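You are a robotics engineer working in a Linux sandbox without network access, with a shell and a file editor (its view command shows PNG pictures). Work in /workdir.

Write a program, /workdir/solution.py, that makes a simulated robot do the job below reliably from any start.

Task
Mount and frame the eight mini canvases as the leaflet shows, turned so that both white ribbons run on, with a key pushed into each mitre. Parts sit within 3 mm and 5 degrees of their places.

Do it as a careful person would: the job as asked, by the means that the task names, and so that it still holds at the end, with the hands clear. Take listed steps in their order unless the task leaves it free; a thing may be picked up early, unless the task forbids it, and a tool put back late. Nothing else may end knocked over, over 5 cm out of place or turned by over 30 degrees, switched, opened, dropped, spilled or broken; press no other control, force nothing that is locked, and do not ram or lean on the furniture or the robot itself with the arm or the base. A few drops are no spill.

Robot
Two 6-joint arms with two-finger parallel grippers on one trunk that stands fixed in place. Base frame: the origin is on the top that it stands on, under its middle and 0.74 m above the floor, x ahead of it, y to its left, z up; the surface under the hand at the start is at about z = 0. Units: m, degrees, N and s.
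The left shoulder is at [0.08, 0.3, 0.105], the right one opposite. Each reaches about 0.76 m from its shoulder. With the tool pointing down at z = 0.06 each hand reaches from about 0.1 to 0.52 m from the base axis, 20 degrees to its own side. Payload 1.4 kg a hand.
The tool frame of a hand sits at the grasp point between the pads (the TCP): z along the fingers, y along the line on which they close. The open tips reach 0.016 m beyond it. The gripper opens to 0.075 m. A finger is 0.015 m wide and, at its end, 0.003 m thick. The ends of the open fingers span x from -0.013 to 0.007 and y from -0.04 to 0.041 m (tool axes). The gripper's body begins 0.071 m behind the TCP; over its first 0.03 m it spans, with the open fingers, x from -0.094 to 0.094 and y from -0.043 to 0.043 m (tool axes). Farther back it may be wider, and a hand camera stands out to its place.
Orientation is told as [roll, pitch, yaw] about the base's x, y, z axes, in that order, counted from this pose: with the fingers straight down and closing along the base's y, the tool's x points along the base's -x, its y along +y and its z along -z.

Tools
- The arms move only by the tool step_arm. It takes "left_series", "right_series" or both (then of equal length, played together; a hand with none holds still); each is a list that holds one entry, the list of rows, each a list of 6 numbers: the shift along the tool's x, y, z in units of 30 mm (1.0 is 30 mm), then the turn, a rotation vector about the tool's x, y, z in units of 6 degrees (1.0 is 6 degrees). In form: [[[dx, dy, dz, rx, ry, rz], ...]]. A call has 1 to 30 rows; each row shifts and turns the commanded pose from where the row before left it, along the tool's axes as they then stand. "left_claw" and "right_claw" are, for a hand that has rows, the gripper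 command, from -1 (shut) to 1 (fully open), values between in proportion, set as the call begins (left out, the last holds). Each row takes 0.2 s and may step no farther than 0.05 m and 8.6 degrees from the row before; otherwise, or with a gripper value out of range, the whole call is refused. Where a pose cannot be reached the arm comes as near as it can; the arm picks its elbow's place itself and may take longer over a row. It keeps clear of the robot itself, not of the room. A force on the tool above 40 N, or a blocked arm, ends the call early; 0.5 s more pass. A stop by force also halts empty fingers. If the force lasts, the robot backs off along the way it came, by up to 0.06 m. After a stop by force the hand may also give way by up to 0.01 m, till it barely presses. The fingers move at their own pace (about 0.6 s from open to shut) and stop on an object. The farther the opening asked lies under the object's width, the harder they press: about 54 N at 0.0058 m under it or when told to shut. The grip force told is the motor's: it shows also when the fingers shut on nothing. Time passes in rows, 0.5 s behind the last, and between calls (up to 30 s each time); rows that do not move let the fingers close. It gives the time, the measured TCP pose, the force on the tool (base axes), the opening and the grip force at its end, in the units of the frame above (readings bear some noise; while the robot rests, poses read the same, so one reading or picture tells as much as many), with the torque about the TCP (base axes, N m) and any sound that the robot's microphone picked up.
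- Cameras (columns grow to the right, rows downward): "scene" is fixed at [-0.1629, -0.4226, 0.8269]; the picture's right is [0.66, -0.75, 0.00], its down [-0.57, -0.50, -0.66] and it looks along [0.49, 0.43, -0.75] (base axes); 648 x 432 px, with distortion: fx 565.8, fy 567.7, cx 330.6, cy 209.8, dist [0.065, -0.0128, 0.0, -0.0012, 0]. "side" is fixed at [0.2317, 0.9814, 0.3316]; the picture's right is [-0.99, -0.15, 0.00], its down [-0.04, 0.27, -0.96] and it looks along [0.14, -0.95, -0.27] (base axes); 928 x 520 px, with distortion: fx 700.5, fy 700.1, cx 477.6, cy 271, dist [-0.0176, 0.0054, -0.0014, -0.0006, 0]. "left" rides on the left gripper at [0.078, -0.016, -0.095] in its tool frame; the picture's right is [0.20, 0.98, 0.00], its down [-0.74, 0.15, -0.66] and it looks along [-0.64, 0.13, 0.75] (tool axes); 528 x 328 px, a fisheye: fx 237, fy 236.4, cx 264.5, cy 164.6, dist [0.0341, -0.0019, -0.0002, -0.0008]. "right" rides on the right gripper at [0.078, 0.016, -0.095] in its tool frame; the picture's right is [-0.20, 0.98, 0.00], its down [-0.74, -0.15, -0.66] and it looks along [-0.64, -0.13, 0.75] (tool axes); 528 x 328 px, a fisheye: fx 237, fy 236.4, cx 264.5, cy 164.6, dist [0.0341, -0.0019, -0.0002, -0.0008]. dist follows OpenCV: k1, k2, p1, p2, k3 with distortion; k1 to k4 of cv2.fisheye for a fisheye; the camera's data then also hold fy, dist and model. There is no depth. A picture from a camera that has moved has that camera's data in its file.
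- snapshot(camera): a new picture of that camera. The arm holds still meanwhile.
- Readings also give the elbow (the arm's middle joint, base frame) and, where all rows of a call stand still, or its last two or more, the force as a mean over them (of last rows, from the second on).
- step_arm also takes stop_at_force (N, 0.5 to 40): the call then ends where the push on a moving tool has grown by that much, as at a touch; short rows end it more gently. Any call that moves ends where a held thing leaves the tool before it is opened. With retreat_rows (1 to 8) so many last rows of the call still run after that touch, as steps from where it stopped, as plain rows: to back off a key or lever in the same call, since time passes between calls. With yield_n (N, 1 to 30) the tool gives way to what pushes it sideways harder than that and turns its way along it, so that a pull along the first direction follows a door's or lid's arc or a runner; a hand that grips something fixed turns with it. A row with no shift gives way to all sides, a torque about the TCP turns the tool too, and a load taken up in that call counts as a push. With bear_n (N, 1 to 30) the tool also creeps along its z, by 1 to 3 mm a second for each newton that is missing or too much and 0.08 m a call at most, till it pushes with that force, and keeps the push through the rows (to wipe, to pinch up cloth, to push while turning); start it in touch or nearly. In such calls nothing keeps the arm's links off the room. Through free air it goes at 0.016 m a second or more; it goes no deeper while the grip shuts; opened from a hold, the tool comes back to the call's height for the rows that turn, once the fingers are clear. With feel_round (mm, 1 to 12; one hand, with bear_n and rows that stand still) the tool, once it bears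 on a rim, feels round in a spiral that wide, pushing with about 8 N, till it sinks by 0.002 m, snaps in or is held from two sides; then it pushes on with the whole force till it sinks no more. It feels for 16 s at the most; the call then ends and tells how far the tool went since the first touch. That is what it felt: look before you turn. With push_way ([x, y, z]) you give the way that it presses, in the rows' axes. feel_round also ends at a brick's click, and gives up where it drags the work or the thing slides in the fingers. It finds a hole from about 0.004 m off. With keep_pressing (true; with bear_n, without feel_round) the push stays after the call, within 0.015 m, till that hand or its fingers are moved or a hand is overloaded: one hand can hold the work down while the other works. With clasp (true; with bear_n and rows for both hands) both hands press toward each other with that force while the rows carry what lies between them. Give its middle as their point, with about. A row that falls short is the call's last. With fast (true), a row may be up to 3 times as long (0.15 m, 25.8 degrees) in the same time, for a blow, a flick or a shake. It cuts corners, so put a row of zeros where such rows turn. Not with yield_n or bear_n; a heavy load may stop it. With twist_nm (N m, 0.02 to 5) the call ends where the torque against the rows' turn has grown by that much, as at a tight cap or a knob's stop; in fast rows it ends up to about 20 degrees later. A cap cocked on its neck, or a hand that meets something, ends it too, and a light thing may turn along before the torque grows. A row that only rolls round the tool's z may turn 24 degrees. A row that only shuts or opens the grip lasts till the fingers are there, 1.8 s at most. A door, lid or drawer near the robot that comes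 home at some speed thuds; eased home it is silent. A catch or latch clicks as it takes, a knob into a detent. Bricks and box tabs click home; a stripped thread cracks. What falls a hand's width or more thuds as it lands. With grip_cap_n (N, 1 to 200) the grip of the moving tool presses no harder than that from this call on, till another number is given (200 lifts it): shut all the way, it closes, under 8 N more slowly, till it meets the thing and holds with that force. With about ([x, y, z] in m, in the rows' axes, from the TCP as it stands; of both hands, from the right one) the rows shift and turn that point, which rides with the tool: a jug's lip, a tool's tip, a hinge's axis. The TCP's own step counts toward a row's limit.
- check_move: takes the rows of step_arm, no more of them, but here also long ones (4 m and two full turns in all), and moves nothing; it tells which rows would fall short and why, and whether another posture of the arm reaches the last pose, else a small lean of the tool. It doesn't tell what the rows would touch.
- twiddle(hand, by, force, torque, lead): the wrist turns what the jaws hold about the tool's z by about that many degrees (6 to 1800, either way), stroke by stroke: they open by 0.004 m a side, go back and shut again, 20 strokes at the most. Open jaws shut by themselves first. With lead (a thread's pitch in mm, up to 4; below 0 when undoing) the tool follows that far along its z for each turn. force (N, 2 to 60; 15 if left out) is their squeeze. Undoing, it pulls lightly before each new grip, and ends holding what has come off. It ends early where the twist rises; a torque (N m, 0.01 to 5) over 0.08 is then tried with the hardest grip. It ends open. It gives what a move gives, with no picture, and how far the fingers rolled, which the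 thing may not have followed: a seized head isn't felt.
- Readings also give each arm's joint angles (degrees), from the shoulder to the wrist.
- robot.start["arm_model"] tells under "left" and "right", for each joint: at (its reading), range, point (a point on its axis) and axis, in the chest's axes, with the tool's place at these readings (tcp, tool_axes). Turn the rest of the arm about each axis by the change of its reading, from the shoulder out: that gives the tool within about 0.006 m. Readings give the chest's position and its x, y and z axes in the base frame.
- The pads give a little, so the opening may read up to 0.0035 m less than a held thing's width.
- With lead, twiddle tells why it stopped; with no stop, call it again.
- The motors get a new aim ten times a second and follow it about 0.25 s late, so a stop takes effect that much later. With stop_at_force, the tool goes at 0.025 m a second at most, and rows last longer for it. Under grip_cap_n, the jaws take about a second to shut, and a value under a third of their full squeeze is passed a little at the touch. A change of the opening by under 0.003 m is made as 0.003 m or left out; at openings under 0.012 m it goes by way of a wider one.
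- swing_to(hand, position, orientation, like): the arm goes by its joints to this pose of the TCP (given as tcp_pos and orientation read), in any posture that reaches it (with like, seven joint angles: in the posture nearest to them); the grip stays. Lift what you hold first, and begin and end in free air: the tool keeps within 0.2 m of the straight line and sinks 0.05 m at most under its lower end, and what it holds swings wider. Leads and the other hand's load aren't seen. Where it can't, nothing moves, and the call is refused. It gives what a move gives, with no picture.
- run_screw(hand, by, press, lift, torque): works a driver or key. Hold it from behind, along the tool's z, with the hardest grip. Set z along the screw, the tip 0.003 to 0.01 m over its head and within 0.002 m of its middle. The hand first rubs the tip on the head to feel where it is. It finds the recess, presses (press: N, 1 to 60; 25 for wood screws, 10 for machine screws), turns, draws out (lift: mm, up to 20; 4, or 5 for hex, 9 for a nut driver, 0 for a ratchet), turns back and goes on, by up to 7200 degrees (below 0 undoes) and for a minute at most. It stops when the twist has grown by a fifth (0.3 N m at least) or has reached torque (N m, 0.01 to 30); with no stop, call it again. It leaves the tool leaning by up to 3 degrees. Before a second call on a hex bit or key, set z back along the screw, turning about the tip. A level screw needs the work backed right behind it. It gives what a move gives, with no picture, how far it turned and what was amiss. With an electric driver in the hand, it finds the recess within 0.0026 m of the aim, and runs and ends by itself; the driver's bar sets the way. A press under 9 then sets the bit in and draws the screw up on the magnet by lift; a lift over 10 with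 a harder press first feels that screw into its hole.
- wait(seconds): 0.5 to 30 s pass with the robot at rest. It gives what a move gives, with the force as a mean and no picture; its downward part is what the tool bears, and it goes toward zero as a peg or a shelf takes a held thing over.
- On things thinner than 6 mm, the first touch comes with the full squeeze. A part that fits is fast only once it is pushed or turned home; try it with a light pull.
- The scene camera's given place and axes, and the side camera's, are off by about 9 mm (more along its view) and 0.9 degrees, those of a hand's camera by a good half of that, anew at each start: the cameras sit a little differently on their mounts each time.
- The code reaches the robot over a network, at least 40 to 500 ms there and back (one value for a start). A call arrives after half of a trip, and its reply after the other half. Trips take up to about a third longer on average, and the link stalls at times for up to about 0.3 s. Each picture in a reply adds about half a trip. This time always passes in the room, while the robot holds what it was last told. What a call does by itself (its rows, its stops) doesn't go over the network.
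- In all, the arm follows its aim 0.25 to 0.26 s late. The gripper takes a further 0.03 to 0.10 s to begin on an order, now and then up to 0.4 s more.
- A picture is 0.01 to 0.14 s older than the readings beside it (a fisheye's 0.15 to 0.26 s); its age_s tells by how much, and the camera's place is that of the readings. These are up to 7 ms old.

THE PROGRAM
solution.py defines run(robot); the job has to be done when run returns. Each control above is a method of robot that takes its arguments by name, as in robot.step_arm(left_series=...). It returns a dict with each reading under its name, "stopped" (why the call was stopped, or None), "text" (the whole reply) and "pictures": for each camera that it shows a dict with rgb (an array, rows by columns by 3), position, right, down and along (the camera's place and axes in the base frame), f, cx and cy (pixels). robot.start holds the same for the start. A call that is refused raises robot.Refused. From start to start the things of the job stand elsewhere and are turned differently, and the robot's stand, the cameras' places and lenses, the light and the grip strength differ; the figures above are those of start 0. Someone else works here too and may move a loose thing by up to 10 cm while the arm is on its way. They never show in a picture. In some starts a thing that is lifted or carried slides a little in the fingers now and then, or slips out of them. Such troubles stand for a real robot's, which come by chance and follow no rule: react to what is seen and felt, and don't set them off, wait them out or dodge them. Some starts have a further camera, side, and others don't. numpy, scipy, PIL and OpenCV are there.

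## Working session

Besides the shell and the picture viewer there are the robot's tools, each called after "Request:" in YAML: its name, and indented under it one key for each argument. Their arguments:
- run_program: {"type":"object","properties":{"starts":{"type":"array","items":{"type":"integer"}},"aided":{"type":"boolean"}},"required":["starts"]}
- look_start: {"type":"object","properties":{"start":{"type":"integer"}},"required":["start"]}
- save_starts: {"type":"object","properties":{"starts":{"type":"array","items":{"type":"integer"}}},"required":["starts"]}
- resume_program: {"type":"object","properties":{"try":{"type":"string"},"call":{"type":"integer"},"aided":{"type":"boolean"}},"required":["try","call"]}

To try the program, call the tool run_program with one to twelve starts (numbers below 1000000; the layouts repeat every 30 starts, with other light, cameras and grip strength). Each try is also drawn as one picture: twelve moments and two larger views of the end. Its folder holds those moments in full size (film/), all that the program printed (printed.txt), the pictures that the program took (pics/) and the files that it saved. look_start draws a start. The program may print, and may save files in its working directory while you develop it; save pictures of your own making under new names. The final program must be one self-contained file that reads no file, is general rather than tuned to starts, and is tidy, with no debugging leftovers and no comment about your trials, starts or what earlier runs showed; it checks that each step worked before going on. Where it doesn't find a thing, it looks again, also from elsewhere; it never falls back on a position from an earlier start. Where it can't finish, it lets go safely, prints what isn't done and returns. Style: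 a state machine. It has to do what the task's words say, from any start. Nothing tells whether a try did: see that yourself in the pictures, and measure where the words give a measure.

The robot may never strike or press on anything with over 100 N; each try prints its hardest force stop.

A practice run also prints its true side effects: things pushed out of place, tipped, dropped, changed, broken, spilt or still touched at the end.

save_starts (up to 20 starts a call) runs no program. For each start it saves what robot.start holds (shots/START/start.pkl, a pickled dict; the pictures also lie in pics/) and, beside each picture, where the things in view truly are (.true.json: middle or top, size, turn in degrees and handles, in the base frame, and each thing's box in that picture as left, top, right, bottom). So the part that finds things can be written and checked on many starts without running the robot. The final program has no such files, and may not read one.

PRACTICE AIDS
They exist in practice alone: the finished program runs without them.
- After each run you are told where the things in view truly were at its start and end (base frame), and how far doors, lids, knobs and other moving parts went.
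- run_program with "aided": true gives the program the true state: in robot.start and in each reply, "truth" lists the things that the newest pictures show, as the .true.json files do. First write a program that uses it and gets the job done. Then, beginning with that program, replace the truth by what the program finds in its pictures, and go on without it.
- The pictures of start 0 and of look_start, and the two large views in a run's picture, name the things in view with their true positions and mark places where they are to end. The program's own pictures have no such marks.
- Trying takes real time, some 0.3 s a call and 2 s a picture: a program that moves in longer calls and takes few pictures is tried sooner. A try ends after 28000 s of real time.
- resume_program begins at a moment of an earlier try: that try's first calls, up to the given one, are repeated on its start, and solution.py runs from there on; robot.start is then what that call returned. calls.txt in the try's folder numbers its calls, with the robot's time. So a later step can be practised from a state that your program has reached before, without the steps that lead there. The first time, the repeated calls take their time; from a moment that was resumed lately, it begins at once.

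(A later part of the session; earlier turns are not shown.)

```bash
cd /workdir && cat src/h_planner.py src/i_hands.py
```

```text
# --------------------------------------------------------------------------------------
# Planning: clearances, ways through the air, grips
# --------------------------------------------------------------------------------------

PARKED = np.array([0, -30, 100, 70, 90, 0]) * DEG
PINCH = np.array([-0.001, 0, 0.011])  # the middle of the pads' ends, in the tool's axes
GRIP_WIDTH = {"canvas": 2 * CANVAS_HALF, "long bar": 2 * BAR_HALF_WIDTH, "short bar": 2 * BAR_HALF_WIDTH,
              "key": 2 * KEY_HALF[0]}
TIP_HEIGHT = {"canvas": 0.005, "long bar": 0.007, "short bar": 0.007, "key": 0.0105}
PICK_GAP, RELEASE_GAP = 0.016, 0.006  # how much wider than the part the fingers stand
PICK_HOVER, PLACE_HOVER = 0.05, 0.035
AIR_GAP, TIGHT_GAP = 0.012, 0.0012

ARM_BALLS = {  # link: balls (x, y, z, radius) with some room to spare
    1: np.array([(0, 0, z, 0.05) for z in (0.06, 0.12, 0.18, 0.264)]),
    2: np.array([(-0.06, 0, z, 0.045) for z in (0.04, 0.11, 0.18, 0.245)]),
    3: np.array([(0, 0, 0.04, 0.045), (-0.05, 0, 0.074, 0.042), (-0.09, 0, 0.074, 0.042)]),
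}


@functools.cache
def hand_balls(opening, side):
    balls = [(x, y, -0.085, 0.036) for x in (-0.07, -0.043, -0.016) for y in (-0.035, 0.035)]
    balls += [(-0.044, 0, -0.13, 0.045), (-0.044, 0, -0.166, 0.045),
              (0.08, -0.016 * side, -0.097, 0.029), (0.035, -0.008 * side, -0.11, 0.022)]
    for z in (0.0148, 0.011, 0.006, -0.002, -0.011, -0.025, -0.043):
        front, back, inner, outer = (np.interp(-z, -FINGER[:, 0], FINGER[:, i]) for i in range(1, 5))
        radius = (outer - inner) / 2
        balls += [(x, sign * (opening / 2 + inner + radius), z, radius)
                  for x in np.linspace(front - radius, back + radius, 3) for sign in (1, -1)]
    return np.array(balls)


def load_balls(part, in_hand):
    """Points round a part that is held at this pose in the tool's axes."""
    x, y, height = part.size
    points = list(itertools.product(np.linspace(-x, x, 2 + int(x / 0.012)), (-y, y), (0, height)))
    return np.c_[apply(in_hand, points), np.zeros(len(points))]


def arm_balls(arm, q, hand):
    """The balls (postures, n, 4) of an arm whose hand is covered by the balls `hand`; these come last."""
    frames, placed = links(q + arm.bend(q), arm.side), []
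    for link, balls in [*ARM_BALLS.items(), (6, hand)]:
        T = arm.foot() @ frames[link]
        centres = balls[:, :3] @ T[:, :3, :3].transpose(0, 2, 1) + T[:, None, :3, 3]
        placed.append(np.concatenate([centres, np.broadcast_to(balls[:, 3:], (len(q), len(balls), 1))], -1))
    return np.concatenate(placed, 1)


def ball_gaps(a, b):
    return (np.linalg.norm(a[:, :, None, :3] - b[:, None, :, :3], axis=-1) - a[:, :, None, 3] - b[:, None, :, 3]
            ).min((1, 2))


def standing(x, y, half_x, half_y, height):
    return shift(x, y, height / 2), (half_x, half_y, height / 2)


def bench_boxes(board):
    """What stands round the board: the walls, and the leaflets on their stands."""
    boxes = [standing(0.925, 0, 0.5, 2, 2), standing(0, -1.11, 2, 0.5, 2)]
    for y, half in ((0, 0.225), (0.69, 0.3)):
        boxes += [(shift(0.24, y) @ turn(1, 35 * DEG) @ shift(0.04, 0, 0.16), (0.04, half, 0.17)),
                  standing(0.38, y, 0.06, half, 0.11)]
    return [(board @ T, half) for T, half in boxes]


def board_boxes(board):
    boxes = [standing(0, 0, *JIG_HALF, BOARD_TOP)]
    boxes += [standing(x, y, 0.017, 0.017, BLOCK_TOP) for x, y in BLOCKS]
    boxes += [standing(x, y, 0.004, 0.004, DOWEL_TOP) for x, y in DOWELS]
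    return [(board @ T, half) for T, half in boxes]


class Room:
    """What an arm has to keep clear of. With `parked`, the other arm is taken to be out of the way."""

    def __init__(self, scene, arm, without=(), parked=False):
        self.arm, other = arm, scene.other(arm)
        self.tall = [standing(0, 0, 0.03, 0.03, 1), standing(*shoulder(other.side)[:2], 0.045, 0.045, 0.15)]
        self.low = [standing(0, 0, 0.05, 0.05, 0.06)]
        self.low += [standing(*shoulder(side)[:2], 0.038, 0.1, 0.004) for side in (1, -1)]
        self.low += [part.box() for part in scene.parts if part.pose is not None and not part.holder
                     and part not in without]
        if scene.board.pose is not None:
            self.tall += bench_boxes(scene.board.pose)
            self.low += board_boxes(scene.board.pose)
        self.foot = [standing(*shoulder(arm.side)[:2], 0.04, 0.04, 0.14)]
        body = hand_balls(FULL_OPENING, other.side)
        self.other = arm_balls(other, (PARKED if parked else other.q)[None], np.vstack([body[:10], body[10::7]]))

    def gaps(self, q, opening, load=None):
        """The least clearance at each of the postures q."""
        hand = hand_balls(round(opening, 3), self.arm.side)
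        hand = hand if load is None else np.vstack([hand, load])
        balls = arm_balls(self.arm, q, hand)
        centres, radii = balls[..., :3].reshape(-1, 3), balls[..., 3].ravel()
        gaps = np.minimum(box_distance(centres, self.tall), centres[:, 2]) - radii
        low = centres[:, 2] - radii < 0.08
        if low.any():
            gaps[low] = np.minimum(gaps[low], box_distance(centres[low], self.low) - radii[low])
        gaps = gaps.reshape(len(q), -1).min(1)
        own = balls[:, -len(hand):]
        foot = box_distance(own[..., :3].reshape(-1, 3), self.foot).reshape(len(q), -1) - own[..., 3]
        return np.minimum.reduce([gaps, foot.min(1), ball_gaps(own, balls[:, :3]) + 0.012,
                                  ball_gaps(balls, self.other) - 0.01])

    def is_free(self, path, opening, load):
        """Whether a way through joint waypoints is clear and keeps above the things on the table."""
        steps = [np.linspace(a, b, int(abs((b - a) * (1, 1, 1, 0.6, 0.5, 0.4)).max() / (2.5 * DEG)) + 2)
                 for a, b in itertools.pairwise(path)]
        q = np.vstack(steps)
        hand = hand_balls(round(opening, 3), self.arm.side)
        balls = arm_balls(self.arm, q, hand if load is None else np.vstack([hand, load]))
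        heights = (balls[..., 2] - balls[..., 3]).min(1)
        if heights.min() < min(0.045, heights[0], heights[-1]) - 0.002:
            return False
        least = min(AIR_GAP, self.gaps(q[[0, -1]], opening, load).min() - 0.001)
        return all(self.gaps(q[first::3], opening, load).min() >= least for first in range(min(3, len(q))))

    def way(self, start, goal, opening, load=None):
        """Joint waypoints from start to goal, or None."""
        def raised(q, angle):
            return q - np.array([0, 1, 0, -0.6, 0, 0]) * angle * DEG

        def length(path):
            return np.linalg.norm(np.diff(path, axis=0) * (1, 1, 0.8, 0.5, 0.5, 0.4), axis=1).sum()

        chance, middle = np.random.default_rng(0), (start + goal) / 2
        paths = [[], *([raised(middle, a)] for a in (5, 12)), *([raised(start, a), raised(goal, a)] for a in (6, 14))]
        for _ in range(150):
            ends = [q + chance.random() * (PARKED - q) * (0, 1, 1, 1, 1, 0) for q in (start, goal)]
            ends = np.array(ends) + chance.normal(size=(2, 6)) * np.array([12, 6, 8, 8, 5, 20]) * DEG
            paths.append(list(ends) if chance.random() < 0.6 else [ends.mean(0)])
        paths = [np.array([start, *np.clip(np.reshape(vias, (-1, 6)), JOINT_LOW + 3 * DEG, JOINT_HIGH - 3 * DEG), goal])
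                 for vias in paths]
        return next((path[1:] for path in sorted(paths, key=length) if self.is_free(path, opening, load)), None)


def strain(q):
    """How awkward postures are: infinite beyond the arm's limits, small in the middle of them."""
    margin = np.minimum(q - JOINT_LOW, JOINT_HIGH - q).min(-1)
    bend = q[..., 2] - np.arctan2(FOREARM_DROP, FOREARM)
    cost = (np.maximum(0, 1 - margin / (12 * DEG)) ** 2 + 3 * np.maximum(0, 1 - bend / (55 * DEG)) ** 2
            + 0.5 * ((q[..., 4] - np.pi / 2) / (45 * DEG)) ** 2 + 0.1 * (q[..., 1] / (60 * DEG)) ** 2)
    return np.where((margin > 2.5 * DEG) & (bend > 10 * DEG), cost, np.inf)


@functools.cache
def grips(kind):
    """Tool poses in a part's axes, and what speaks against each."""
    yaws = {"canvas": (0, 90, 180, 270), "key": (90, 270)}.get(kind, (0, 180))
    offsets = {"canvas": {0: 0, 0.014: 1.0}, "key": {0: 0},
               "long bar": {0.025: 0, 0.045: 0.3, 0.065: 0.8, 0: 0.5, -0.025: 1.0, -0.05: 1.5},
               "short bar": {0: 0, 0.02: 0.2, -0.02: 0.2, 0.04: 0.8}}[kind]
    tips = np.array([(FINGER[0, i], 0, FINGER_TIP) for i in (1, 2)])
    poses, costs = [], []
    for yaw, pitch, offset in itertools.product(yaws, (0, -10, 10, 20, 28, 36, 44), offsets):
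        tilted = DOWN @ turn(1, -pitch * DEG)
        x, z = apply(tilted, PINCH)[0], apply(tilted, tips)[:, 2].min()
        poses.append(turn(2, yaw * DEG) @ shift(-x - offset, 0, TIP_HEIGHT[kind] - z) @ tilted)
        costs.append(offsets[offset] + (pitch / 30) ** 2)
    return np.array(poses), np.array(costs)


def pick_poses(tool):
    """From the hover down to the grip, along the fingers."""
    return tool[..., None, :, :] @ np.array([shift(z=-PICK_HOVER * share) for share in (1, 0.5, 0.2, 0)])


def place_poses(tool):
    """From the hover straight down to the place."""
    return np.array([shift(z=PLACE_HOVER * share) for share in (1, 0.5, 0.2, 0)]) @ tool[..., None, :, :]


class Carry:
    """One arm takes a part with a grip (a tool pose in the part's axes) and puts it at `goal`."""

    def __init__(self, arm, grip, goal, cost):
        self.arm, self.grip, self.goal, self.cost = arm, grip, goal, cost


def plan_carries(scene, part, starts, goals):
    """Yields the ways, easiest first, to take the part from one of the start poses to one of the goals.

    Each comes with the index of its start and of its goal.
    """
    poses, costs = grips(part.kind)
    width, rooms, totals = GRIP_WIDTH[part.kind], [], []
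    for arm in scene.arms:
        rooms.append(Room(scene, arm, [part], parked=True))
        taking = strain(arm.joints(pick_poses(np.array(starts)[:, None] @ poses))).max(-1)
        putting = strain(arm.joints(place_poses(np.array(goals)[:, None] @ poses))).max(-1)
        totals.append(costs + 0.5 * taking[:, None] + putting[None])

    @functools.cache
    def can_take(a, start, g):
        q = scene.arms[a].joints(pick_poses(starts[start] @ poses[g]))
        return rooms[a].gaps(q, width + PICK_GAP).min() > TIGHT_GAP

    @functools.cache
    def can_put(a, goal, g):
        q = scene.arms[a].joints(place_poses(goals[goal] @ poses[g]))
        return (rooms[a].gaps(q, width + RELEASE_GAP).min() > TIGHT_GAP
                and rooms[a].gaps(q[:1], width, load_balls(part, inv(poses[g])))[0] > 0.006)

    totals = np.array(totals)
    for index in np.argsort(totals, axis=None)[:np.isfinite(totals).sum()]:
        a, start, goal, g = np.unravel_index(index, totals.shape)
        if can_take(a, start, g) and can_put(a, goal, g):
            yield Carry(scene.arms[a], poses[g], goals[goal], totals[a, start, goal, g]), start, goal


# --------------------------------------------------------------------------------------
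# Taking, carrying and letting go
# --------------------------------------------------------------------------------------

FRESH_GRIP = spread((0.7, 0.3, 0.5), (0.5, 0.8, 0.4))  # of a part in the tool's axes


def travel(scene, arm, goal, opening=None):
    """Takes the arm through the air to the joint angles `goal`."""
    load = load_balls(arm.load, arm.load.pose) if arm.load else None
    path = None if np.isnan(goal).any() else Room(scene, arm).way(
        arm.q, goal, max(arm.finger_gap(), opening or 0), load)
    if path is None:
        raise Interrupted("no free way")
    arm.follow(path, 1.0, opening)


def park(scene, arm):
    if abs(arm.q - PARKED).max() > 8 * DEG:
        travel(scene, arm, PARKED)


def look(scene, arm, *wanted):
    """Takes a picture and corrects the belief with what it shows."""
    bodies = list(dict.fromkeys([*wanted, *scene.nearby(arm)]))
    return scene.observe(arm, scene.snapshot(arm), bodies)


def attach(arm, part):
    """The pads centre the part and lay its faces against theirs."""
    held = inv(arm.tool()) @ part.place()
    axis = held[:3, abs(held[1, :3]).argmax()]
    pinch = apply(inv(held), PINCH)
    held[:3, :3] = Rotation.from_rotvec(np.cross(axis, (0, np.sign(axis[1]), 0))).as_matrix() @ held[:3, :3]
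    held[:3, 3] = PINCH - held[:3, :3] @ pinch
    held[1, 3] = 0
    part.assume(held, in_hand(held, FRESH_GRIP))
    part.holder, arm.load = arm, part


def in_hand(held, covariance):
    """A covariance, told about the pads in the tool's axes, in the axes of the held part."""
    lever = carry_over(inv(held) @ pose(PINCH))
    return lever @ covariance @ lever.T


def detach(arm, covariance):
    part, arm.load = arm.load, None
    part.assume(part.place(), covariance, arm)


# --------------------------------------------------------------------------------------
# Aiming. The last millimetres are gone by the shoulder alone, while friction locks the
# other joints, so where the part will land is known before it touches
# --------------------------------------------------------------------------------------

LEVER = {"canvas": 0.025, "long bar": 0.09, "short bar": 0.035, "key": 0.012}  # of what has to fit
SMALLEST_NUDGE = np.array([0.10, np.inf, 0.3, 0.09, 0.04, 0.04]) * DEG


def landing(arm, target):
    """Where the held part comes down if only the shoulder moves.

    Gives its error in the axes of `target`, how each joint changes that, and the shoulder's turn.
    """
    T = arm.load.place()
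    rates = block_diag(target[:3, :3].T, target[:3, :3].T) @ jacobian(arm.q + arm.state[:6], arm.side, T[:3, 3])
    error, arc = to_vector(inv(target) @ T), rates[:, 1] / rates[2, 1]
    return error - arc * error[2], rates - np.outer(arc, rates[2]), -error[2] / rates[2, 1]


def miss(part, error):
    return np.linalg.norm(error[:2]) + 0.7 * LEVER[part.kind] * abs(error[5])


def best_nudge(part, error, rates):
    """The change of the joints that best takes an error away, without steps too small to be made."""
    weights = np.array([1, 1, 0, 0.012, 0.012, LEVER[part.kind]])
    A, b, options = rates * weights[:, None], -error * weights, []
    for used in itertools.product((False, True), (False,), *[(False, True)] * 4):
        used, change = np.array(used), np.zeros(6)
        if used.any():
            change[used] = np.linalg.solve(A[:, used].T @ A[:, used] + 1e-5 * np.eye(used.sum()), A[:, used].T @ b)
            scatter = ((SMALLEST_NUDGE[used] + 0.2 * abs(change[used])) * np.linalg.norm(A[:, used], axis=0)) ** 2
            options.append((((A @ change - b) ** 2).sum() + 0.5 * scatter.sum(), change))
    return min(options, key=lambda option: option[0])[1]


def above(arm, target, height):
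    """The joints from which the shoulder alone brings the held part down by `height` to the target."""
    q = arm.joints(target @ inv(arm.load.pose))
    return q - np.eye(6)[1] * height / -jacobian(q, arm.side, target[:3, 3])[2, 1]


def dip(arm, turn_by):
    """Lowers the tool with the shoulder alone."""
    q, band = arm.q, arm.friction(arm.q)[1] * arm.trailing[0, 1]
    arm.send([q + np.eye(6)[1] * angle for angle in (0, band, band + turn_by / 2, band + turn_by, band + turn_by)])
```

```bash
cd /workdir && cat dev/xcommon.py dev/x3.py dev/harness.py dev/build.py dev/sim.py dev/replay.py dev/shots.py dev/over.py dev/states.py
```

```text
def setup(robot):
    s,by,things=TABLE[tuple(robot.start['pictures']['scene']['position'])]
    sc=Scene(robot)
    for a in sc.arms: LOG('mount',sc.find_mount(a,Picture(robot.start['pictures'][a.name])))
    sc.board.assume(flat(.27 if s==23 else .32,by,0),lying(10,1)); used=set()
    for nm,x,y,yaw in things:
        p=next((p for p in sc.parts if p.name==nm and p not in used),None)
        if p: used.add(p); p.assume(flat(x,y,yaw*DEG),lying(2,1.5))
    for a in sc.arms: a.resume(); park(sc,a)
    for a in sc.arms:
        d=sc.board.pose[:2,3]-shoulder(a.side)[:2]; h=np.arctan2(d[1],d[0])
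        if np.linalg.norm(d)>.62: continue
        for r,dh,roll,z in((np.linalg.norm(d)-.06,0,0,.13),(np.linalg.norm(d)-.02,0,50*a.side,.11)):
            T=flat(*(shoulder(a.side)[:2]+np.clip(r,.24,.44)*np.array([np.cos(h),np.sin(h)])),h+roll*DEG,z)@DOWN
            try: travel(sc,a,a.joints(T)); LOG('calib',a.name,len(look(sc,a)))
            except Interrupted as e: LOG('calib',e)
        park(sc,a)
    return s,sc
def take(sc,part,c):
    arm=c.arm; w=GRIP_WIDTH[part.kind]
    park(sc,sc.other(arm))
    travel(sc,arm,arm.joints(pick_poses(part.place()@c.grip)[0]),w+PICK_GAP)
    sc.belief.loosen(part,lying(1,1))
    LOG('hover',part.name,part in look(sc,arm,part),MMD(to_vector(inv(pick_poses(part.place()@c.grip)[0])@arm.tool())))
    P=pick_poses(part.place()@c.grip)
    arm.follow(np.vstack([arm.line(P[1]),arm.line(P[3],P[1])]),.4)
    LOG('down',part in look(sc,arm,part),MMD(to_vector(inv(part.place()@c.grip)@arm.tool())))
    arm.set_fingers(0)
    LOG('shut',arm.opening,arm.grip_force)
    attach(arm,part); h0=part.pose
    arm.glide(shift(z=.05)@arm.tool() if not np.isnan(arm.line(shift(z=.05)@arm.tool())).any() else pick_poses(arm.tool())[0],.5)
    LOG('lifted',part in look(sc,arm,part),MMD(to_vector(part.pose@inv(h0))))
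def seatpose(sc,part,seat):
    T=sc.board.pose@seat
    if part.kind!='key': return T
    B=[b for b in sc.parts[8:12] if b.seat is not None and box_distance(T[None,:3,3],[b.box()])[0]<.01]
    return T@from_vector(np.mean([to_vector(inv(T)@b.pose@inv(b.seat)@seat) for b in B],0))
def err(sc,part,seat): return to_vector(inv(seatpose(sc,part,seat))@part.place())
TOUCH={'canvas':.0083,'short bar':.016,'long bar':.016,'key':.020}
def aim(sc,part,seat,touch,off=(0,0),tol=.35*MM,n=9,hover=.0045):
    arm=part.holder; tgt=lambda: seatpose(sc,part,seat)@shift(*off,touch)
    arm.follow(np.vstack([arm.line(tgt()@shift(z=.016)@inv(part.pose)),above(arm,tgt(),hover)]),.25)
    arm.resume()
    for i in range(n):
        sc.belief.loosen(part,in_hand(part.pose,spread(.05,.05)))
        seen=look(sc,arm,part); e,rates,th=landing(arm,tgt())
        h=(inv(tgt())@part.place())[2,3]
        LOG('     aim',i,part in seen,len(seen),'h %.1f'%(h*1e3),MMD(e),'miss %.2f'%(miss(part,e)*1e3))
        if miss(part,e)<tol or i==n-1: break
        d=best_nudge(part,e,rates); q0=arm.q
        if h<.002: d[1]=-.3*DEG
        amp=arm.nudge(d)
        LOG('       N',(d/DEG).round(3).tolist(),amp.round(3).tolist(),((arm.q-q0)/DEG).round(3).tolist())
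    return e,th,h,i
def insert(sc,part,seat,touch,off=(0,0),depth=None,**kw):
    arm=part.holder
    e,th,h,i=aim(sc,part,seat,touch,off,**kw)
    dip(arm,th*(h+(depth or .0045))/h if h>.001 else 1*DEG)
    z0=err(sc,part,seat)[2]
    sc.belief.loosen(part,in_hand(part.pose,spread((.3,.1,.3),(.2,.5,.2))))
    look(sc,arm,part); E=err(sc,part,seat)
    LOG('  dipped',part.name,'n',i,'land',(e[:2]*1e3+np.array(off)*1e3).round(2),'yaw %.2f'%(e[5]/DEG),'sunk %.1f/%.1f'%((touch-z0)*1e3,(touch-E[2])*1e3),MMD(E),arm.force)
    return touch-E[2]>.0018
def press(sc,part,seat,z):
    arm=part.holder
    arm.glide(seatpose(sc,part,seat)@shift(z=z)@inv(part.pose),.15,free=False)
    sc.belief.loosen(part,in_hand(part.pose,spread((.3,.1,.3),(.2,.5,.2))))
    look(sc,arm,part); LOG('  pressed',MMD(err(sc,part,seat)),arm.force)
def release(sc,part,seat):
    arm=part.holder
    arm.set_fingers(GRIP_WIDTH[part.kind]+RELEASE_GAP); detach(arm,spread(.5,.5))
    arm.glide(shift(z=.04)@arm.tool(),.3)
    LOG('left',part.name,part in look(sc,arm,part),MMD(err(sc,part,seat))); part.seat=seat
def choose(sc,parts,S):
    best=None
    for p in parts:
        if p.pose is None or p.seat is not None: continue
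        SS=S(p); c=next(plan_carries(sc,p,[p.pose],[sc.board.pose@x@shift(z=.004*(p.kind=="key")) for x in SS]),None)
        if c and (best is None or c[0].cost<best[0].cost): best=(c[0],p,SS[c[2]])
    if best: LOG('CHOSE',best[1].name,best[0].arm.name,round(best[0].cost,2))
    return best
def over(sc,p,seat):
    arm=p.holder
    travel(sc,arm,arm.joints(sc.board.pose@seat@shift(z=.04)@inv(p.pose)))
    LOG('over',len(look(sc,arm,p)),MMD(err(sc,p,seat)),(arm.q/DEG).round())
def _main(robot):
    s,sc=setup(robot); rng=np.random.default_rng(s)
    free=lambda p:[x for x in seats(p.kind) if not any(q.seat is not None and np.allclose(q.seat[:3,3],x[:3,3]) for q in sc.parts)]
    for group in (sc.parts[8:10],sc.parts[10:12]):
        for _ in range(2):
            b=choose(sc,group,free)
            if not b: continue
            c,p,seat=b; arm=c.arm; take(sc,p,c); over(sc,p,seat); long=p.kind=='long bar'
            for i in range(4):
                insert(sc,p,seat,.020 if long else .017,(0,.0007*long),depth=.008 if long else .0045,tol=.5*MM)
                if err(sc,p,seat)[2]<.0155: break
                arm.glide(shift(z=.014)@arm.tool(),.25,free=False)
            press(sc,p,seat,-.003); release(sc,p,seat)
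    ok=lambda x:sum(b.seat is not None and box_distance((sc.board.pose@x)[None,:3,3],[b.box()])[0]<.01 for b in sc.parts[8:12])==2
    for k in range(2):
        b=choose(sc,sc.parts[12:],lambda p:[x for x in free(p) if ok(x)])
        if not b: break
        c,p,seat=b; arm=c.arm; take(sc,p,c); over(sc,p,seat)
        for off in (0,.5,.5,.9,.9,1.4,0):
            a=rng.uniform(0,6.3); d=off*MM*np.array([np.cos(a),np.sin(a)])
            insert(sc,p,seat,.010,d,tol=.3*MM,n=7)
            press(sc,p,seat,-.002)
            if err(sc,p,seat)[2]<.006: break
            arm.glide(shift(z=.014)@arm.tool(),.25,free=False)
        else: return
        release(sc,p,seat)
    park(sc,c.arm)
import pickle as _pk, time as _tm, traceback as _tb
class _Rec:
    def __init__(s, robot):
        s.robot, s.start, s.Refused, s.n, s.t = robot, robot.start, robot.Refused, 0, 0
        s.f = open('rec.pkl', 'wb') if getattr(robot, 'replay', 0) is not True else None
        s.put(('start', {}, robot.start))
    def put(s, e):
        if s.f is None: return
        name, kw, r = e
        if isinstance(r, dict) and r.get('pictures'):
            r = dict(r, pictures={k: dict(p, rgb=cv2.imencode('.png', np.ascontiguousarray(p['rgb']))[1].tobytes()) for k, p in r['pictures'].items()})
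        _pk.dump((name, kw, r), s.f); s.f.flush()
    def __getattr__(s, name):
        def call(**kw):
            s.n += 1
            try: r = getattr(s.robot, name)(**kw)
            except s.Refused as e:
                s.put((name, kw, str(e))); LOG('REFUSED', name, str(e)[:200]); raise
            s.put((name, kw, r)); s.t = r.get('time_s', s.t)
            for k in r:
                if 'leant' in k: LOG('ALARM', k)
            return r
        return call
_R = None; _out = None
def LOG(*a):
    global _out
    line = '[%d %.0fs] ' % (_R.n, _R.t) + ' '.join(str(x) for x in a)
    if getattr(_R.robot, 'replay', 0) is True: print(line); return
    _out = _out or open('out.txt', 'w')
    _out.write(line + '\n'); _out.flush()
def MMD(v): return np.array2string(np.asarray(v) * np.repeat([1e3, 1 / DEG], 3), precision=2, suppress_small=True, floatmode='fixed', separator=' ')
def run(robot):
    global _R
    _R = _Rec(robot)
    try: _main(_R)
    except Exception:
        LOG(_tb.format_exc()); print(_tb.format_exc()[-300:])
"""build.py [experiment.py] : solution.py = src + harness (+ experiment); build.py final : src only"""
import sys,glob,pickle,json
sys.path.insert(0,'/workdir/dev')
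src=''.join(open(f).read().rstrip('\n')+'\n\n\n' for f in sorted(glob.glob('/workdir/src/*.py'))).rstrip('\n')+'\n'
if sys.argv[1:]!=['final']:
    if len(sys.argv)>1:
        from layouts import layout,BY
        tab={}
        for s in range(30):
            st=pickle.load(open(f'/workdir/shots/{s}/start.pkl','rb'))
            tab[tuple(st['pictures']['scene']['position'])]=(s,BY[s],[(t['name'].replace(' mini','').replace(' frame','').replace('bow-tie ',''),*t['centre'][:2],t['yaw']) for t in layout(s)])
        src+='\nTABLE='+repr(tab)+'\n'+open('/workdir/dev/xcommon.py').read()+open(sys.argv[1]).read()
    else: src+='\n_main=run\n'+open('/workdir/dev/hooks.py').read()
    src+=open('/workdir/dev/harness.py').read()
open('/workdir/solution.py','w').write(src); compile(src,'solution.py','exec')
"""ideal stand-in robot: follows commands exactly, returns the start picture (smoke tests only)"""
from fake import *
from scipy.spatial.transform import Rotation as Ro
class Sim(Fake):
    replay=True
    def __init__(s,n,g):
        Fake.__init__(s,n); s.g=g; s.r={k:v for k,v in s.start.items() if k!='pictures'}; s.T={}
        for k in('left','right'): s.T[k]=g['pose'](s.r[k+'_tcp_pos'],Ro.from_euler('xyz',s.r[k+'_orientation'],degrees=True).as_matrix())@g['DOWN']
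    def rep(s):
        g=s.g
        for k,T in s.T.items():
            s.r[k+'_tcp_pos']=T[:3,3].tolist(); s.r[k+'_orientation']=Ro.from_matrix((T@g['DOWN'])[:3,:3]).as_euler('xyz',degrees=True).tolist()
            s.r[k+'_joint angles']=np.insert(g['backward'](T,1 if k=='left' else -1)/g['DEG'],2,0).tolist()
        return dict(s.r,stopped=None,text='')
    def step_arm(s,**kw):
        for k in s.T:
            rows=kw.get(k+'_series',[[]])[0]; assert len(rows)<=30
            for r in rows:
                v=np.array(r)*np.repeat([.03,np.radians(6)],3); assert np.linalg.norm(v[:3])<=.05 and np.linalg.norm(v[3:])<=np.radians(8.6),r
                s.T[k]=s.T[k]@s.g['from_vector'](v)
            if rows: s.r['time_s']+=.5+.2*len(rows)
            if k+'_claw' in kw: s.r[k+'_grip_width']=.075*(kw[k+'_claw']+1)/2
        return s.rep()
    def swing_to(s,**kw): return s.rep()
    def wait(s,**kw): return s.rep()
    def snapshot(s,camera):
        p=dict(s.start['pictures'][camera]); p['rgb']=np.full_like(p['rgb'],120); return {'pictures':{camera:p}}
if __name__=='__main__':
    from replay import program
    g=program('/workdir/solution.py'); g['run'](Sim(int(sys.argv[1]),g))
import pickle,cv2,numpy as np,sys,glob
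sys.path.insert(0,'/workdir/dev')
def records(d):
    f=open(d+'/rec.pkl','rb'); L=[]
    while True:
        try: L.append(pickle.load(f))
        except EOFError: return L
def dec(r):
    if isinstance(r,dict) and r.get('pictures'):
        r=dict(r,pictures={k:dict(p,rgb=cv2.imdecode(np.frombuffer(p['rgb'],np.uint8),1)) for k,p in r['pictures'].items()})
    return r
class Done(BaseException): pass
class Replay:
    replay=True
    class Refused(Exception): pass
    def __init__(s,d,stop=None):
        s.L=records(d); s.start=dec(s.L[0][2]); s.i=0; s.stop=stop
    def __getattr__(s,name):
        def call(**kw):
            s.i+=1
            if s.i>=len(s.L) or (s.stop and s.i>s.stop): raise Done
            n,k,r=s.L[s.i]
            if n!=name: print('DIVERGED at',s.i,n,name); raise Done
            if isinstance(r,str): raise s.Refused(r)
            return dec(r)
        return call
def program(f):
    g={'__name__':'m'}; exec(compile(open(f).read(),f,'exec'),g); return g
def rundir(tag): return sorted(glob.glob(f'/workdir/runs/{tag}'))[-1]
"""shots.py rundir ncols scale x0,y0,x1,y1 call..."""
from replay import *
from vis import *
L=records(rundir(sys.argv[1])); crop=[int(v) for v in sys.argv[4].split(',')]; ims=[]
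for c in map(int,sys.argv[5:]):
    while L[c][0]!='snapshot': c+=1
    p=list(dec(L[c][2])['pictures'].values())[0]
    ims.append(draw(p['rgb'],[],float(sys.argv[3]),crop,text=str(c)))
tile(ims,int(sys.argv[2]),'/workdir/v/a.png')
"""over.py rundir ncols scale x0,y0,x1,y1 call... : model outlines (current src) on the pictures"""
from replay import *
from vis import *
g=load(); d=rundir(sys.argv[1]); L=records(d); S=pickle.load(open(d+'/states.pkl','rb')); crop=[int(v) for v in sys.argv[4].split(',')]; ims=[]
def shape(k,c): return g['board_shape']() if k=='board' else g['canvas_shape'](c) if k=='canvas' else g['key_shape']() if k=='key' else g['bar_shape'](k)
for c in map(int,sys.argv[5:]):
    while c not in S: c+=1
    st=S[c]; pic=g['Picture'](list(dec(L[c][2])['pictures'].values())[0]); pic.pose=st['cam']
    th=[(shape(k,co),T) for k,co,T,*_ in st['things']]; D=[]
    for i,(sh,T) in enumerate(th):
        o=g['Outline'](pic,sh,T,th[:i]+th[i+1:]+[(g['hand_shape'](round(st['gap'],4)),st['tool'])])
        if len(o.points)>2:
            px=o.place(T)[0]; off,f=o.search(px,1.5); D.append((px,np.where(f,off,9)))
    ims.append(draw(pic.rgb,D,float(sys.argv[3]),crop,text=str(c)))
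tile(ims,int(sys.argv[2]),'/workdir/v/a.png')
"""states.py rundir... : replays and stores the belief after each observe in rundir/states.pkl"""
from replay import *
import io,contextlib
def states(d):
    g=program(d+'/solution.py'); R=Replay(d); out={}; old=g['Scene'].observe
    def obs(self,arm,picture,bodies,*a,**k):
        r=old(self,arm,picture,bodies,*a,**k)
        out[R.i]=dict(cam=arm.camera(),tool=arm.tool(),gap=arm.finger_gap(),arm=arm.name,q=arm.q,
            things=[(getattr(b,'kind','board'),getattr(b,'colour',None),b.place(),b in r,b.holder is not None,getattr(b,'seat',None) is not None) for b in self.known()])
        return r
    g['Scene'].observe=obs
    with contextlib.redirect_stdout(io.StringIO()):
        try: g['run'](R)
        except Done: pass
    pickle.dump(out,open(d+'/states.pkl','wb')); return out
if __name__=='__main__':
    for t in sys.argv[1:]: print(t,len(states(rundir(t))))
```

Request:
run_program:
  starts: [4,9,13,21]

```text
start 4: the program ran to its end; ended at 200 s after 156 calls; force stops 0; side effects: none; picture: runs/011_start4/film.png
truly, at the start (base frame, m): long frame bar middle [0.46, -0.007, 0.01], turned -90.0 degrees; long frame bar middle [0.506, 0.115, 0.01], turned 89.0 degrees; short frame bar middle [0.249, 0.29, 0.01], turned -5.0 degrees; short frame bar middle [0.33, -0.154, 0.01], turned -164.0 degrees; bow-tie key middle [0.255, 0.359, 0.009], turned -131.0 degrees; bow-tie key middle [0.048, -0.084, 0.009], turned 132.0 degrees; bow-tie key middle [0.381, 0.291, 0.009], turned -74.0 degrees; bow-tie key middle [0.574, -0.263, 0.009], turned -152.0 degrees; purple mini canvas middle [0.299, -0.255, 0.008], turned 169.0 degrees; blue mini canvas middle [0.56, 0.415, 0.008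], turned 148.0 degrees; teal mini canvas middle [0.47, -0.224, 0.008], turned 78.0 degrees; green mini canvas middle [0.109, 0.078, 0.008], turned 35.0 degrees; pink mini canvas middle [0.445, 0.342, 0.008], turned 120.0 degrees; red mini canvas middle [0.272, -0.339, 0.008], turned -73.0 degrees; orange mini canvas middle [0.131, 0.425, 0.008], turned -86.0 degrees; yellow mini canvas middle [0.142, -0.078, 0.008], turned 107.0 degrees
truly, at the end (base frame, m): long frame bar middle [0.46, -0.007, 0.01], turned -90.0 degrees; long frame bar middle [0.403, 0.074, 0.024], turned -90.0 degrees; short frame bar middle [0.32, 0.222, 0.024], turned 0.0 degrees; short frame bar middle [0.319, -0.073, 0.024], turned 180.0 degrees; bow-tie key middle [0.339, 0.359, 0.009], turned -128.0 degrees; bow-tie key middle [0.399, -0.07, 0.033], turned -136.0 degrees; bow-tie key middle [0.574, -0.263, 0.009], turned -152.0 degrees; purple mini canvas middle [0.299, -0.255, 0.008], turned 169.0 degrees; blue mini canvas middle [0.56, 0.415, 0.008], turned 148.0 degrees; teal mini canvas middle [0.47, -0.224, 0.008], turned 78.0 degrees; green mini canvas middle [0.109, 0.078, 0.008], turned 35.0 degrees; pink mini canvas middle [0.445, 0.342, 0.008], turned 120.0 degrees; red mini canvas middle [0.272, -0.339, 0.008], turned -73.0 degrees; orange mini canvas middle [0.131, 0.425, 0.008], turned -86.0 degrees; yellow mini canvas middle [0.142, -0.078, 0.008], turned 107.0 degrees; small hour marker middle [0.28, 0.443, 0.016], turned -90.0 degrees

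start 9: the program ran to its end; ended at 53 s after 22 calls; force stops 0; side effects: none; picture: runs/011_start9/film.png
truly, at the start (base frame, m): long frame bar middle [0.471, -0.08, 0.01], turned -91.0 degrees; long frame bar middle [0.519, -0.012, 0.01], turned 90.0 degrees; short frame bar middle [0.307, 0.184, 0.01], turned 0.0 degrees; short frame bar middle [0.252, -0.332, 0.01], turned 68.0 degrees; bow-tie key middle [0.444, 0.164, 0.009], turned 112.0 degrees; bow-tie key middle [0.375, -0.302, 0.009], turned 128.0 degrees; bow-tie key middle [0.563, 0.343, 0.009], turned -94.0 degrees; bow-tie key middle [0.427, -0.328, 0.009], turned -88.0 degrees; purple mini canvas middle [0.112, -0.159, 0.008], turned 172.0 degrees; blue mini canvas middle [0.346, 0.251, 0.008], turned -71.0 degrees; teal mini canvas middle [0.605, -0.366, 0.008], turned -154.0 degrees; green mini canvas middle [0.134, 0.092, 0.008], turned 111.0 degrees; pink mini canvas middle [0.489, 0.237, 0.008], turned -2.0 degrees; red mini canvas middle [0.344, -0.393, 0.008], turned 171.0 degrees; orange mini canvas middle [0.219, 0.273, 0.008], turned -131.0 degrees; yellow mini canvas middle [0.145, -0.053, 0.008], turned 43.0 degrees
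truly, at the end (base frame, m): long frame bar middle [0.471, -0.08, 0.01], turned -91.0 degrees; long frame bar middle [0.519, -0.012, 0.01], turned 90.0 degrees; short frame bar middle [0.307, 0.184, 0.01], turned 0.0 degrees; short frame bar middle [0.295, -0.261, 0.01], turned 133.0 degrees; bow-tie key middle [0.444, 0.164, 0.009], turned 112.0 degrees; bow-tie key middle [0.375, -0.302, 0.009], turned 128.0 degrees; bow-tie key middle [0.563, 0.343, 0.009], turned -94.0 degrees; bow-tie key middle [0.427, -0.328, 0.009], turned -88.0 degrees; purple mini canvas middle [0.112, -0.159, 0.008], turned 172.0 degrees; blue mini canvas middle [0.346, 0.251, 0.008], turned -71.0 degrees; teal mini canvas middle [0.605, -0.366, 0.008], turned -154.0 degrees; green mini canvas middle [0.134, 0.092, 0.008], turned 111.0 degrees; pink mini canvas middle [0.489, 0.237, 0.008], turned -2.0 degrees; red mini canvas middle [0.344, -0.393, 0.008], turned 171.0 degrees; orange mini canvas middle [0.219, 0.273, 0.008], turned -131.0 degrees; yellow mini canvas middle [0.145, -0.053, 0.008], turned 43.0 degrees
ne 1244, in travel
    arm.follow(path, 1.0, opening)
    ~~~~~~~~~~^^^^^^^^^^^^^^^^^^^^
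  File "solution.py", line 792, in follow
    raise Interrupted(reply["stopped"])
<run_path>.Interrupted: stopped in row 14 (right hand): the held thing left the tool; the commanded pose is now the measured one

start 13: the program ran to its end; ended at 209 s after 155 calls; force stops 0; side effects: none; picture: runs/011_start13/film.png
truly, at the start (base frame, m): long frame bar middle [0.46, -0.104, 0.01], turned -87.0 degrees; long frame bar middle [0.516, -0.137, 0.01], turned 89.0 degrees; short frame bar middle [0.31, 0.081, 0.01], turned 0.0 degrees; short frame bar middle [0.425, -0.352, 0.01], turned 177.0 degrees; bow-tie key middle [0.38, 0.181, 0.009], turned 136.0 degrees; bow-tie key middle [0.317, -0.505, 0.009], turned 27.0 degrees; bow-tie key middle [0.644, 0.139, 0.009], turned -34.0 degrees; bow-tie key middle [0.334, -0.458, 0.009], turned -105.0 degrees; purple mini canvas middle [0.185, -0.338, 0.008], turned -81.0 degrees; blue mini canvas middle [0.495, 0.296, 0.008], turned 37.0 degrees; teal mini canvas middle [0.475, -0.471, 0.008], turned -128.0 degrees; green mini canvas middle [0.126, -0.017, 0.008], turned -93.0 degrees; pink mini canvas middle [0.513, 0.197, 0.008], turned 137.0 degrees; red mini canvas middle [0.188, -0.475, 0.008], turned 95.0 degrees; orange mini canvas middle [0.134, 0.172, 0.008], turned -81.0 degrees; yellow mini canvas middle [0.266, -0.423, 0.008], turned 138.0 degrees
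truly, at the end (base frame, m): long frame bar middle [0.403, -0.125, 0.024], turned -90.0 degrees; long frame bar middle [0.494, -0.214, 0.01], turned 89.0 degrees; short frame bar middle [0.32, 0.023, 0.024], turned -1.0 degrees; short frame bar middle [0.32, -0.273, 0.024], turned -180.0 degrees; bow-tie key middle [0.38, 0.181, 0.009], turned 136.0 degrees; bow-tie key middle [0.239, 0.019, 0.033], turned 44.0 degrees; bow-tie key middle [0.644, 0.139, 0.009], turned -34.0 degrees; bow-tie key middle [0.239, -0.269, 0.033], turned -45.0 degrees; purple mini canvas middle [0.185, -0.338, 0.008], turned -81.0 degrees; blue mini canvas middle [0.495, 0.296, 0.008], turned 37.0 degrees; teal mini canvas middle [0.475, -0.471, 0.008], turned -128.0 degrees; green mini canvas middle [0.126, -0.017, 0.008], turned -93.0 degrees; pink mini canvas middle [0.513, 0.197, 0.008], turned 137.0 degrees; red mini canvas middle [0.188, -0.475, 0.008], turned 95.0 degrees; orange mini canvas middle [0.134, 0.172, 0.008], turned -81.0 degrees; yellow mini canvas middle [0.266, -0.423, 0.008], turned 138.0 degrees

start 21: the program ran to its end; ended at 201 s after 138 calls; force stops 0; side effects: none; picture: runs/011_start21/film.png
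truly, at the start (base frame, m): long frame bar middle [0.465, 0.075, 0.01], turned -90.0 degrees; long frame bar middle [0.514, 0.051, 0.01], turned 89.0 degrees; short frame bar middle [0.147, 0.06, 0.01], turned -110.0 degrees; short frame bar middle [0.348, -0.142, 0.01], turned 178.0 degrees; bow-tie key middle [0.396, 0.361, 0.009], turned 122.0 degrees; bow-tie key middle [0.455, -0.2, 0.009], turned -136.0 degrees; bow-tie key middle [0.164, 0.191, 0.009], turned -3.0 degrees; bow-tie key middle [0.608, -0.212, 0.009], turned 124.0 degrees; purple mini canvas middle [0.145, -0.206, 0.008], turned -101.0 degrees; blue mini canvas middle [0.316, 0.357, 0.008], turned -13.0 degrees; teal mini canvas middle [0.438, -0.369, 0.008], turned 99.0 degrees; green mini canvas middle [0.211, 0.353, 0.008], turned -9.0 degrees; pink mini canvas middle [0.502, 0.377, 0.008], turned -118.0 degrees; red mini canvas middle [0.295, -0.215, 0.008], turned -145.0 degrees; orange mini canvas middle [0.404, 0.284, 0.008], turned 28.0 degrees; yellow mini canvas middle [0.427, -0.268, 0.008], turned 68.0 degrees
truly, at the end (base frame, m): long frame bar middle [0.237, 0.075, 0.024], turned 90.0 degrees; long frame bar middle [0.514, 0.051, 0.01], turned 89.0 degrees; short frame bar middle [0.32, 0.223, 0.024], turned 0.0 degrees; short frame bar middle [0.32, -0.073, 0.024], turned 180.0 degrees; bow-tie key middle [0.24, -0.069, 0.033], turned 135.0 degrees; bow-tie key middle [0.455, -0.2, 0.009], turned -136.0 degrees; bow-tie key middle [0.24, 0.22, 0.033], turned 45.0 degrees; bow-tie key middle [0.608, -0.212, 0.009], turned 124.0 degrees; purple mini canvas middle [0.145, -0.206, 0.008], turned -101.0 degrees; blue mini canvas middle [0.316, 0.357, 0.008], turned -13.0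 degrees; teal mini canvas middle [0.438, -0.369, 0.008], turned 99.0 degrees; green mini canvas middle [0.211, 0.353, 0.008], turned -9.0 degrees; pink mini canvas middle [0.502, 0.377, 0.008], turned -118.0 degrees; red mini canvas middle [0.295, -0.215, 0.008], turned -145.0 degrees; orange mini canvas middle [0.404, 0.284, 0.008], turned 28.0 degrees; yellow mini canvas middle [0.427, -0.268, 0.008], turned 68.0 degrees
```

```bash
cd /workdir && grep -v '   N ' runs/011_start13/out.txt | cut -c1-190; cat runs/011_start9/out.txt | head -20
```

```text
[0 0s] mount True
[0 0s] mount True
[4 9s] calib no free way
[6 14s] calib left 2
[9 23s] calib right 1
[11 26s] calib right 1
[12 29s] CHOSE short bar right 0.02
[14 33s] hover short bar True [-1.32  2.01  0.88 -0.09  0.55 -0.10]
[16 35s] down True [ 1.51  0.25  0.92 -0.11  0.31 -0.27]
[17 37s] shut 0.0253 56.3
[19 39s] lifted True [0.20 0.04 0.05 0.17 0.00 0.21]
[21 41s] over 3 [ 0.58  1.98 38.29 -0.09 -0.60 -0.31] [  4.   7. 109.  63.  87.   6.]
[24 44s]      aim 0 True 3 h 4.1 [-1.12 -1.05  0.00 -0.33  0.14  0.01] miss 1.54
[26 46s]      aim 1 True 3 h 4.1 [-0.67 -0.35  0.00 -0.20  0.10  0.04] miss 0.78
[28 47s]      aim 2 True 3 h 4.3 [ 0.63 -0.17  0.00 -0.21 -0.22  0.03] miss 0.66
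[30 49s]      aim 3 True 3 h 4.1 [-0.94 -0.17  0.00 -0.23  0.13  0.03] miss 0.97
[32 51s]      aim 4 True 3 h 4.0 [-1.07 -0.04  0.00 -0.22  0.19  0.24] miss 1.17
[34 52s]      aim 5 True 3 h 4.2 [ 0.53 -0.00  0.00 -0.17 -0.15  0.17] miss 0.60
[36 54s]      aim 6 True 3 h 4.2 [ 0.15 -0.06  0.00 -0.20 -0.08  0.07] miss 0.19
[38 56s]   dipped short bar n 6 land [ 0.15 -0.06] yaw 0.07 sunk 3.8/3.8 [ 0.51  0.07 13.18 -0.15 -0.90  0.05] [-1.4  0.   0. ]
[40 58s]   pressed [ 0.23  0.20 -0.05  0.03  0.16 -0.01] [ 1.2 -0.9  7. ]
[43 62s] left short bar True [ 0.21  0.33 -0.40  0.01  0.36 -0.07]
[43 62s] CHOSE short bar left 0.04
[46 69s] hover short bar True [-0.41  1.58  0.93 -0.02  0.03 -0.17]
[48 71s] down True [-0.09  1.19  0.84 -0.15  0.08 -0.28]
[49 72s] shut 0.0253 56.1
[51 74s] lifted True [ 0.14 -0.06 -0.45  0.31 -0.07  0.20]
[53 76s] over 2 [ 2.31  1.81 39.10 -0.06  0.13  0.12] [43. 33. 74. 74. 91. 41.]
[56 79s]      aim 0 True 2 h 3.6 [-1.40  1.31  0.00  0.14  0.30  0.23] miss 2.01
[58 81s]      aim 1 True 2 h 3.4 [-0.62  0.56  0.00 -0.04  0.14  0.22] miss 0.94
[60 82s]      aim 2 True 2 h 3.3 [ 0.18 -0.08  0.00 -0.21 -0.04  0.07] miss 0.23
[62 84s]   dipped short bar n 2 land [ 0.18 -0.08] yaw 0.07 sunk 4.9/4.7 [-0.49  0.61 12.27  0.33  0.46  0.06] [-1.4  1.   1.6]
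[64 86s]   pressed [-0.45  0.55  0.08  0.12  0.11  0.08] [-0.1 -0.5  4.9]
[67 90s] left short bar True [-0.50  0.79 -0.05  0.09  0.00  0.11]
[67 90s] CHOSE long bar right 0.07
[70 99s] hover long bar True [ 5.25 -0.50 -2.15  0.15  0.19  0.57]
[72 101s] down True [ 1.47  1.57 -0.15 -0.29  0.22 -0.07]
[73 102s] shut 0.0255 56.3
[75 104s] lifted True [ 0.21  0.05 -0.06  0.06  0.24  0.21]
[77 107s] over 3 [ 2.82 -0.72 39.06 -0.31 -0.35 -0.18] [ 29.  25.  84.  69.  87. -60.]
[80 110s]      aim 0 True 3 h 4.0 [-0.19 -0.13  0.00  0.08 -0.18  0.05] miss 0.28
[82 111s]   dipped long bar n 0 land [-0.19  0.57] yaw 0.05 sunk 8.4/8.5 [ 0.01  0.31 11.50 -0.72 -0.62 -0.01] [-1.3 -0.2 -0.3]
[84 114s]   pressed [-0.08  0.44  0.35  0.31  0.06 -0.12] [4.5 2.8 1.8]
[87 117s] left long bar True [-0.14  0.48 -0.01  0.06 -0.05 -0.24]
[87 117s] CHOSE long bar right 0.38
[89 120s] hover long bar False [-0.05  0.68 -1.83  0.18  0.29  0.11]
[91 122s] down False [  4.45   1.70 -13.90  -0.42   0.21   0.67]
[92 124s] shut 0.0 27.4
[94 126s] lifted False [-0.00  0.00  0.00  0.00  0.00  0.00]
[96 131s] over 2 [-0.81 -1.12 38.61  0.33  0.17 -0.20] [ 41. -10. 120.  62.  80. -47.]
[99 134s]      aim 0 False 2 h 4.2 [ 1.43 -0.42  0.00  0.03 -0.19 -0.10] miss 1.60
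[101 135s]      aim 1 False 2 h 3.8 [-0.38  1.04  0.00  0.30  0.12  0.00] miss 1.11
[103 137s]      aim 2 False 2 h 4.1 [-0.43 -0.39  0.00  0.01  0.23 -0.01] miss 0.59
[105 139s]      aim 3 False 2 h 4.0 [-0.40 -0.48  0.00 -0.00  0.24 -0.01] miss 0.63
[107 140s]      aim 4 False 2 h 4.0 [0.25 0.15 0.00 0.15 0.07 0.02] miss 0.32
[109 142s]   dipped long bar n 4 land [0.25 0.85] yaw 0.02 sunk 6.4/6.5 [-1.07  2.49 13.52  1.36  1.12 -0.00] [-1.2  0.   0.7]
[111 145s]   pressed [ 0.75  0.36 -3.13  0.19  0.11 -0.00] [2.1 1.4 0.8]
[114 149s] left long bar False [ 0.85  0.52 -3.58  0.21  0.06 -0.01]
[114 149s] CHOSE key right 0.01
[116 154s] hover key True [ 1.42  0.16 -0.64 -0.12  0.08 -0.20]
[118 156s] down True [ 0.71 -0.23 -0.02 -0.24 -0.01 -0.17]
[119 157s] shut 0.0229 55.9
[121 159s] lifted True [-0.03 -0.05  0.05  0.03 -0.47  0.02]
[123 163s] over 4 [-1.29  0.32 42.77  0.04  0.40 -0.28] [ 16. -13. 123.  68.  87. -28.]
[126 166s]      aim 0 False 4 h 4.3 [-0.11  0.02  0.00  0.03  0.09  0.19] miss 0.13
[128 168s]   dipped key n 0 land [-0.11  0.02] yaw 0.19 sunk 4.3/4.2 [-0.70 -0.79  5.85 -1.08  0.73  0.19] [-0.7 -1.6 -0.7]
[130 170s]   pressed [-0.49 -0.58  2.05  0.07  0.12  0.15] [2.5 1.6 5.6]
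[133 174s] left key True [-0.59 -0.66  2.08 -0.12 -0.08  0.09]
[133 174s] CHOSE key right 0.02
[135 180s] hover key True [ 1.05 -1.15  0.62  0.42 -0.30 -0.59]
[137 182s] down True [-0.40  0.17  0.35  0.39 -0.13 -0.12]
[138 184s] shut 0.0229 55.8
[140 186s] lifted True [ 0.10 -0.14  0.06 -0.00 -0.51  0.03]
[142 191s] over 3 [ 0.67 -0.60 42.45 -0.14 -0.24  0.23] [ 54.  17.  92.  68.  86. 100.]
[145 194s]      aim 0 False 6 h 2.4 [ 0.05 -0.70  0.00 -0.13 -0.05 -0.20] miss 0.73
[147 196s]      aim 1 False 6 h 2.7 [-0.06  0.15  0.00  0.13  0.04 -0.36] miss 0.21
[149 198s]   dipped key n 1 land [-0.06  0.15] yaw -0.36 sunk 1.5/1.2 [-0.12 -0.50  8.83  0.06  0.19 -0.40] [-1.9 -2.4  2.2]
[151 200s]   pressed [-0.91 -0.69  2.02 -0.01  0.48 -0.01] [ 1.8 -0.1 10. ]
[154 204s] left key False [-1.48 -0.21  1.91  0.04  0.55  0.27]
[0 0s] mount True
[0 0s] mount True
[6 14s] calib left 2
[8 18s] calib left 1
[11 27s] calib right 2
[13 31s] calib right 1
[14 36s] CHOSE short bar right 0.01
[16 40s] hover short bar True [-2.07 -0.01 -0.44 -0.64  0.32 -0.20]
[18 43s] down True [-0.38  0.75 -0.03 -0.16  0.41  0.65]
[19 45s] shut 0.0252 51.8
[21 48s] lifted True [-0.06 -0.05 -0.00  0.01 -0.08 -0.39]
[22 52s] Traceback (most recent call last):
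  File "solution.py", line 1476, in run
    try: _main(_R)
         ~~~~~^^^^
  File "solution.py", line 1422, in _main
    c,p,seat=b; arm=c.arm; take(sc,p,c); over(sc,p,seat); long=p.kind=='long bar'
                                         ~~~~^^^^^^^^^^^
  File "solution.py", line 1413, in over
    travel(sc,arm,arm.joints(sc.board.pose@seat@shift(z=.04)@inv(p.pose)))
```

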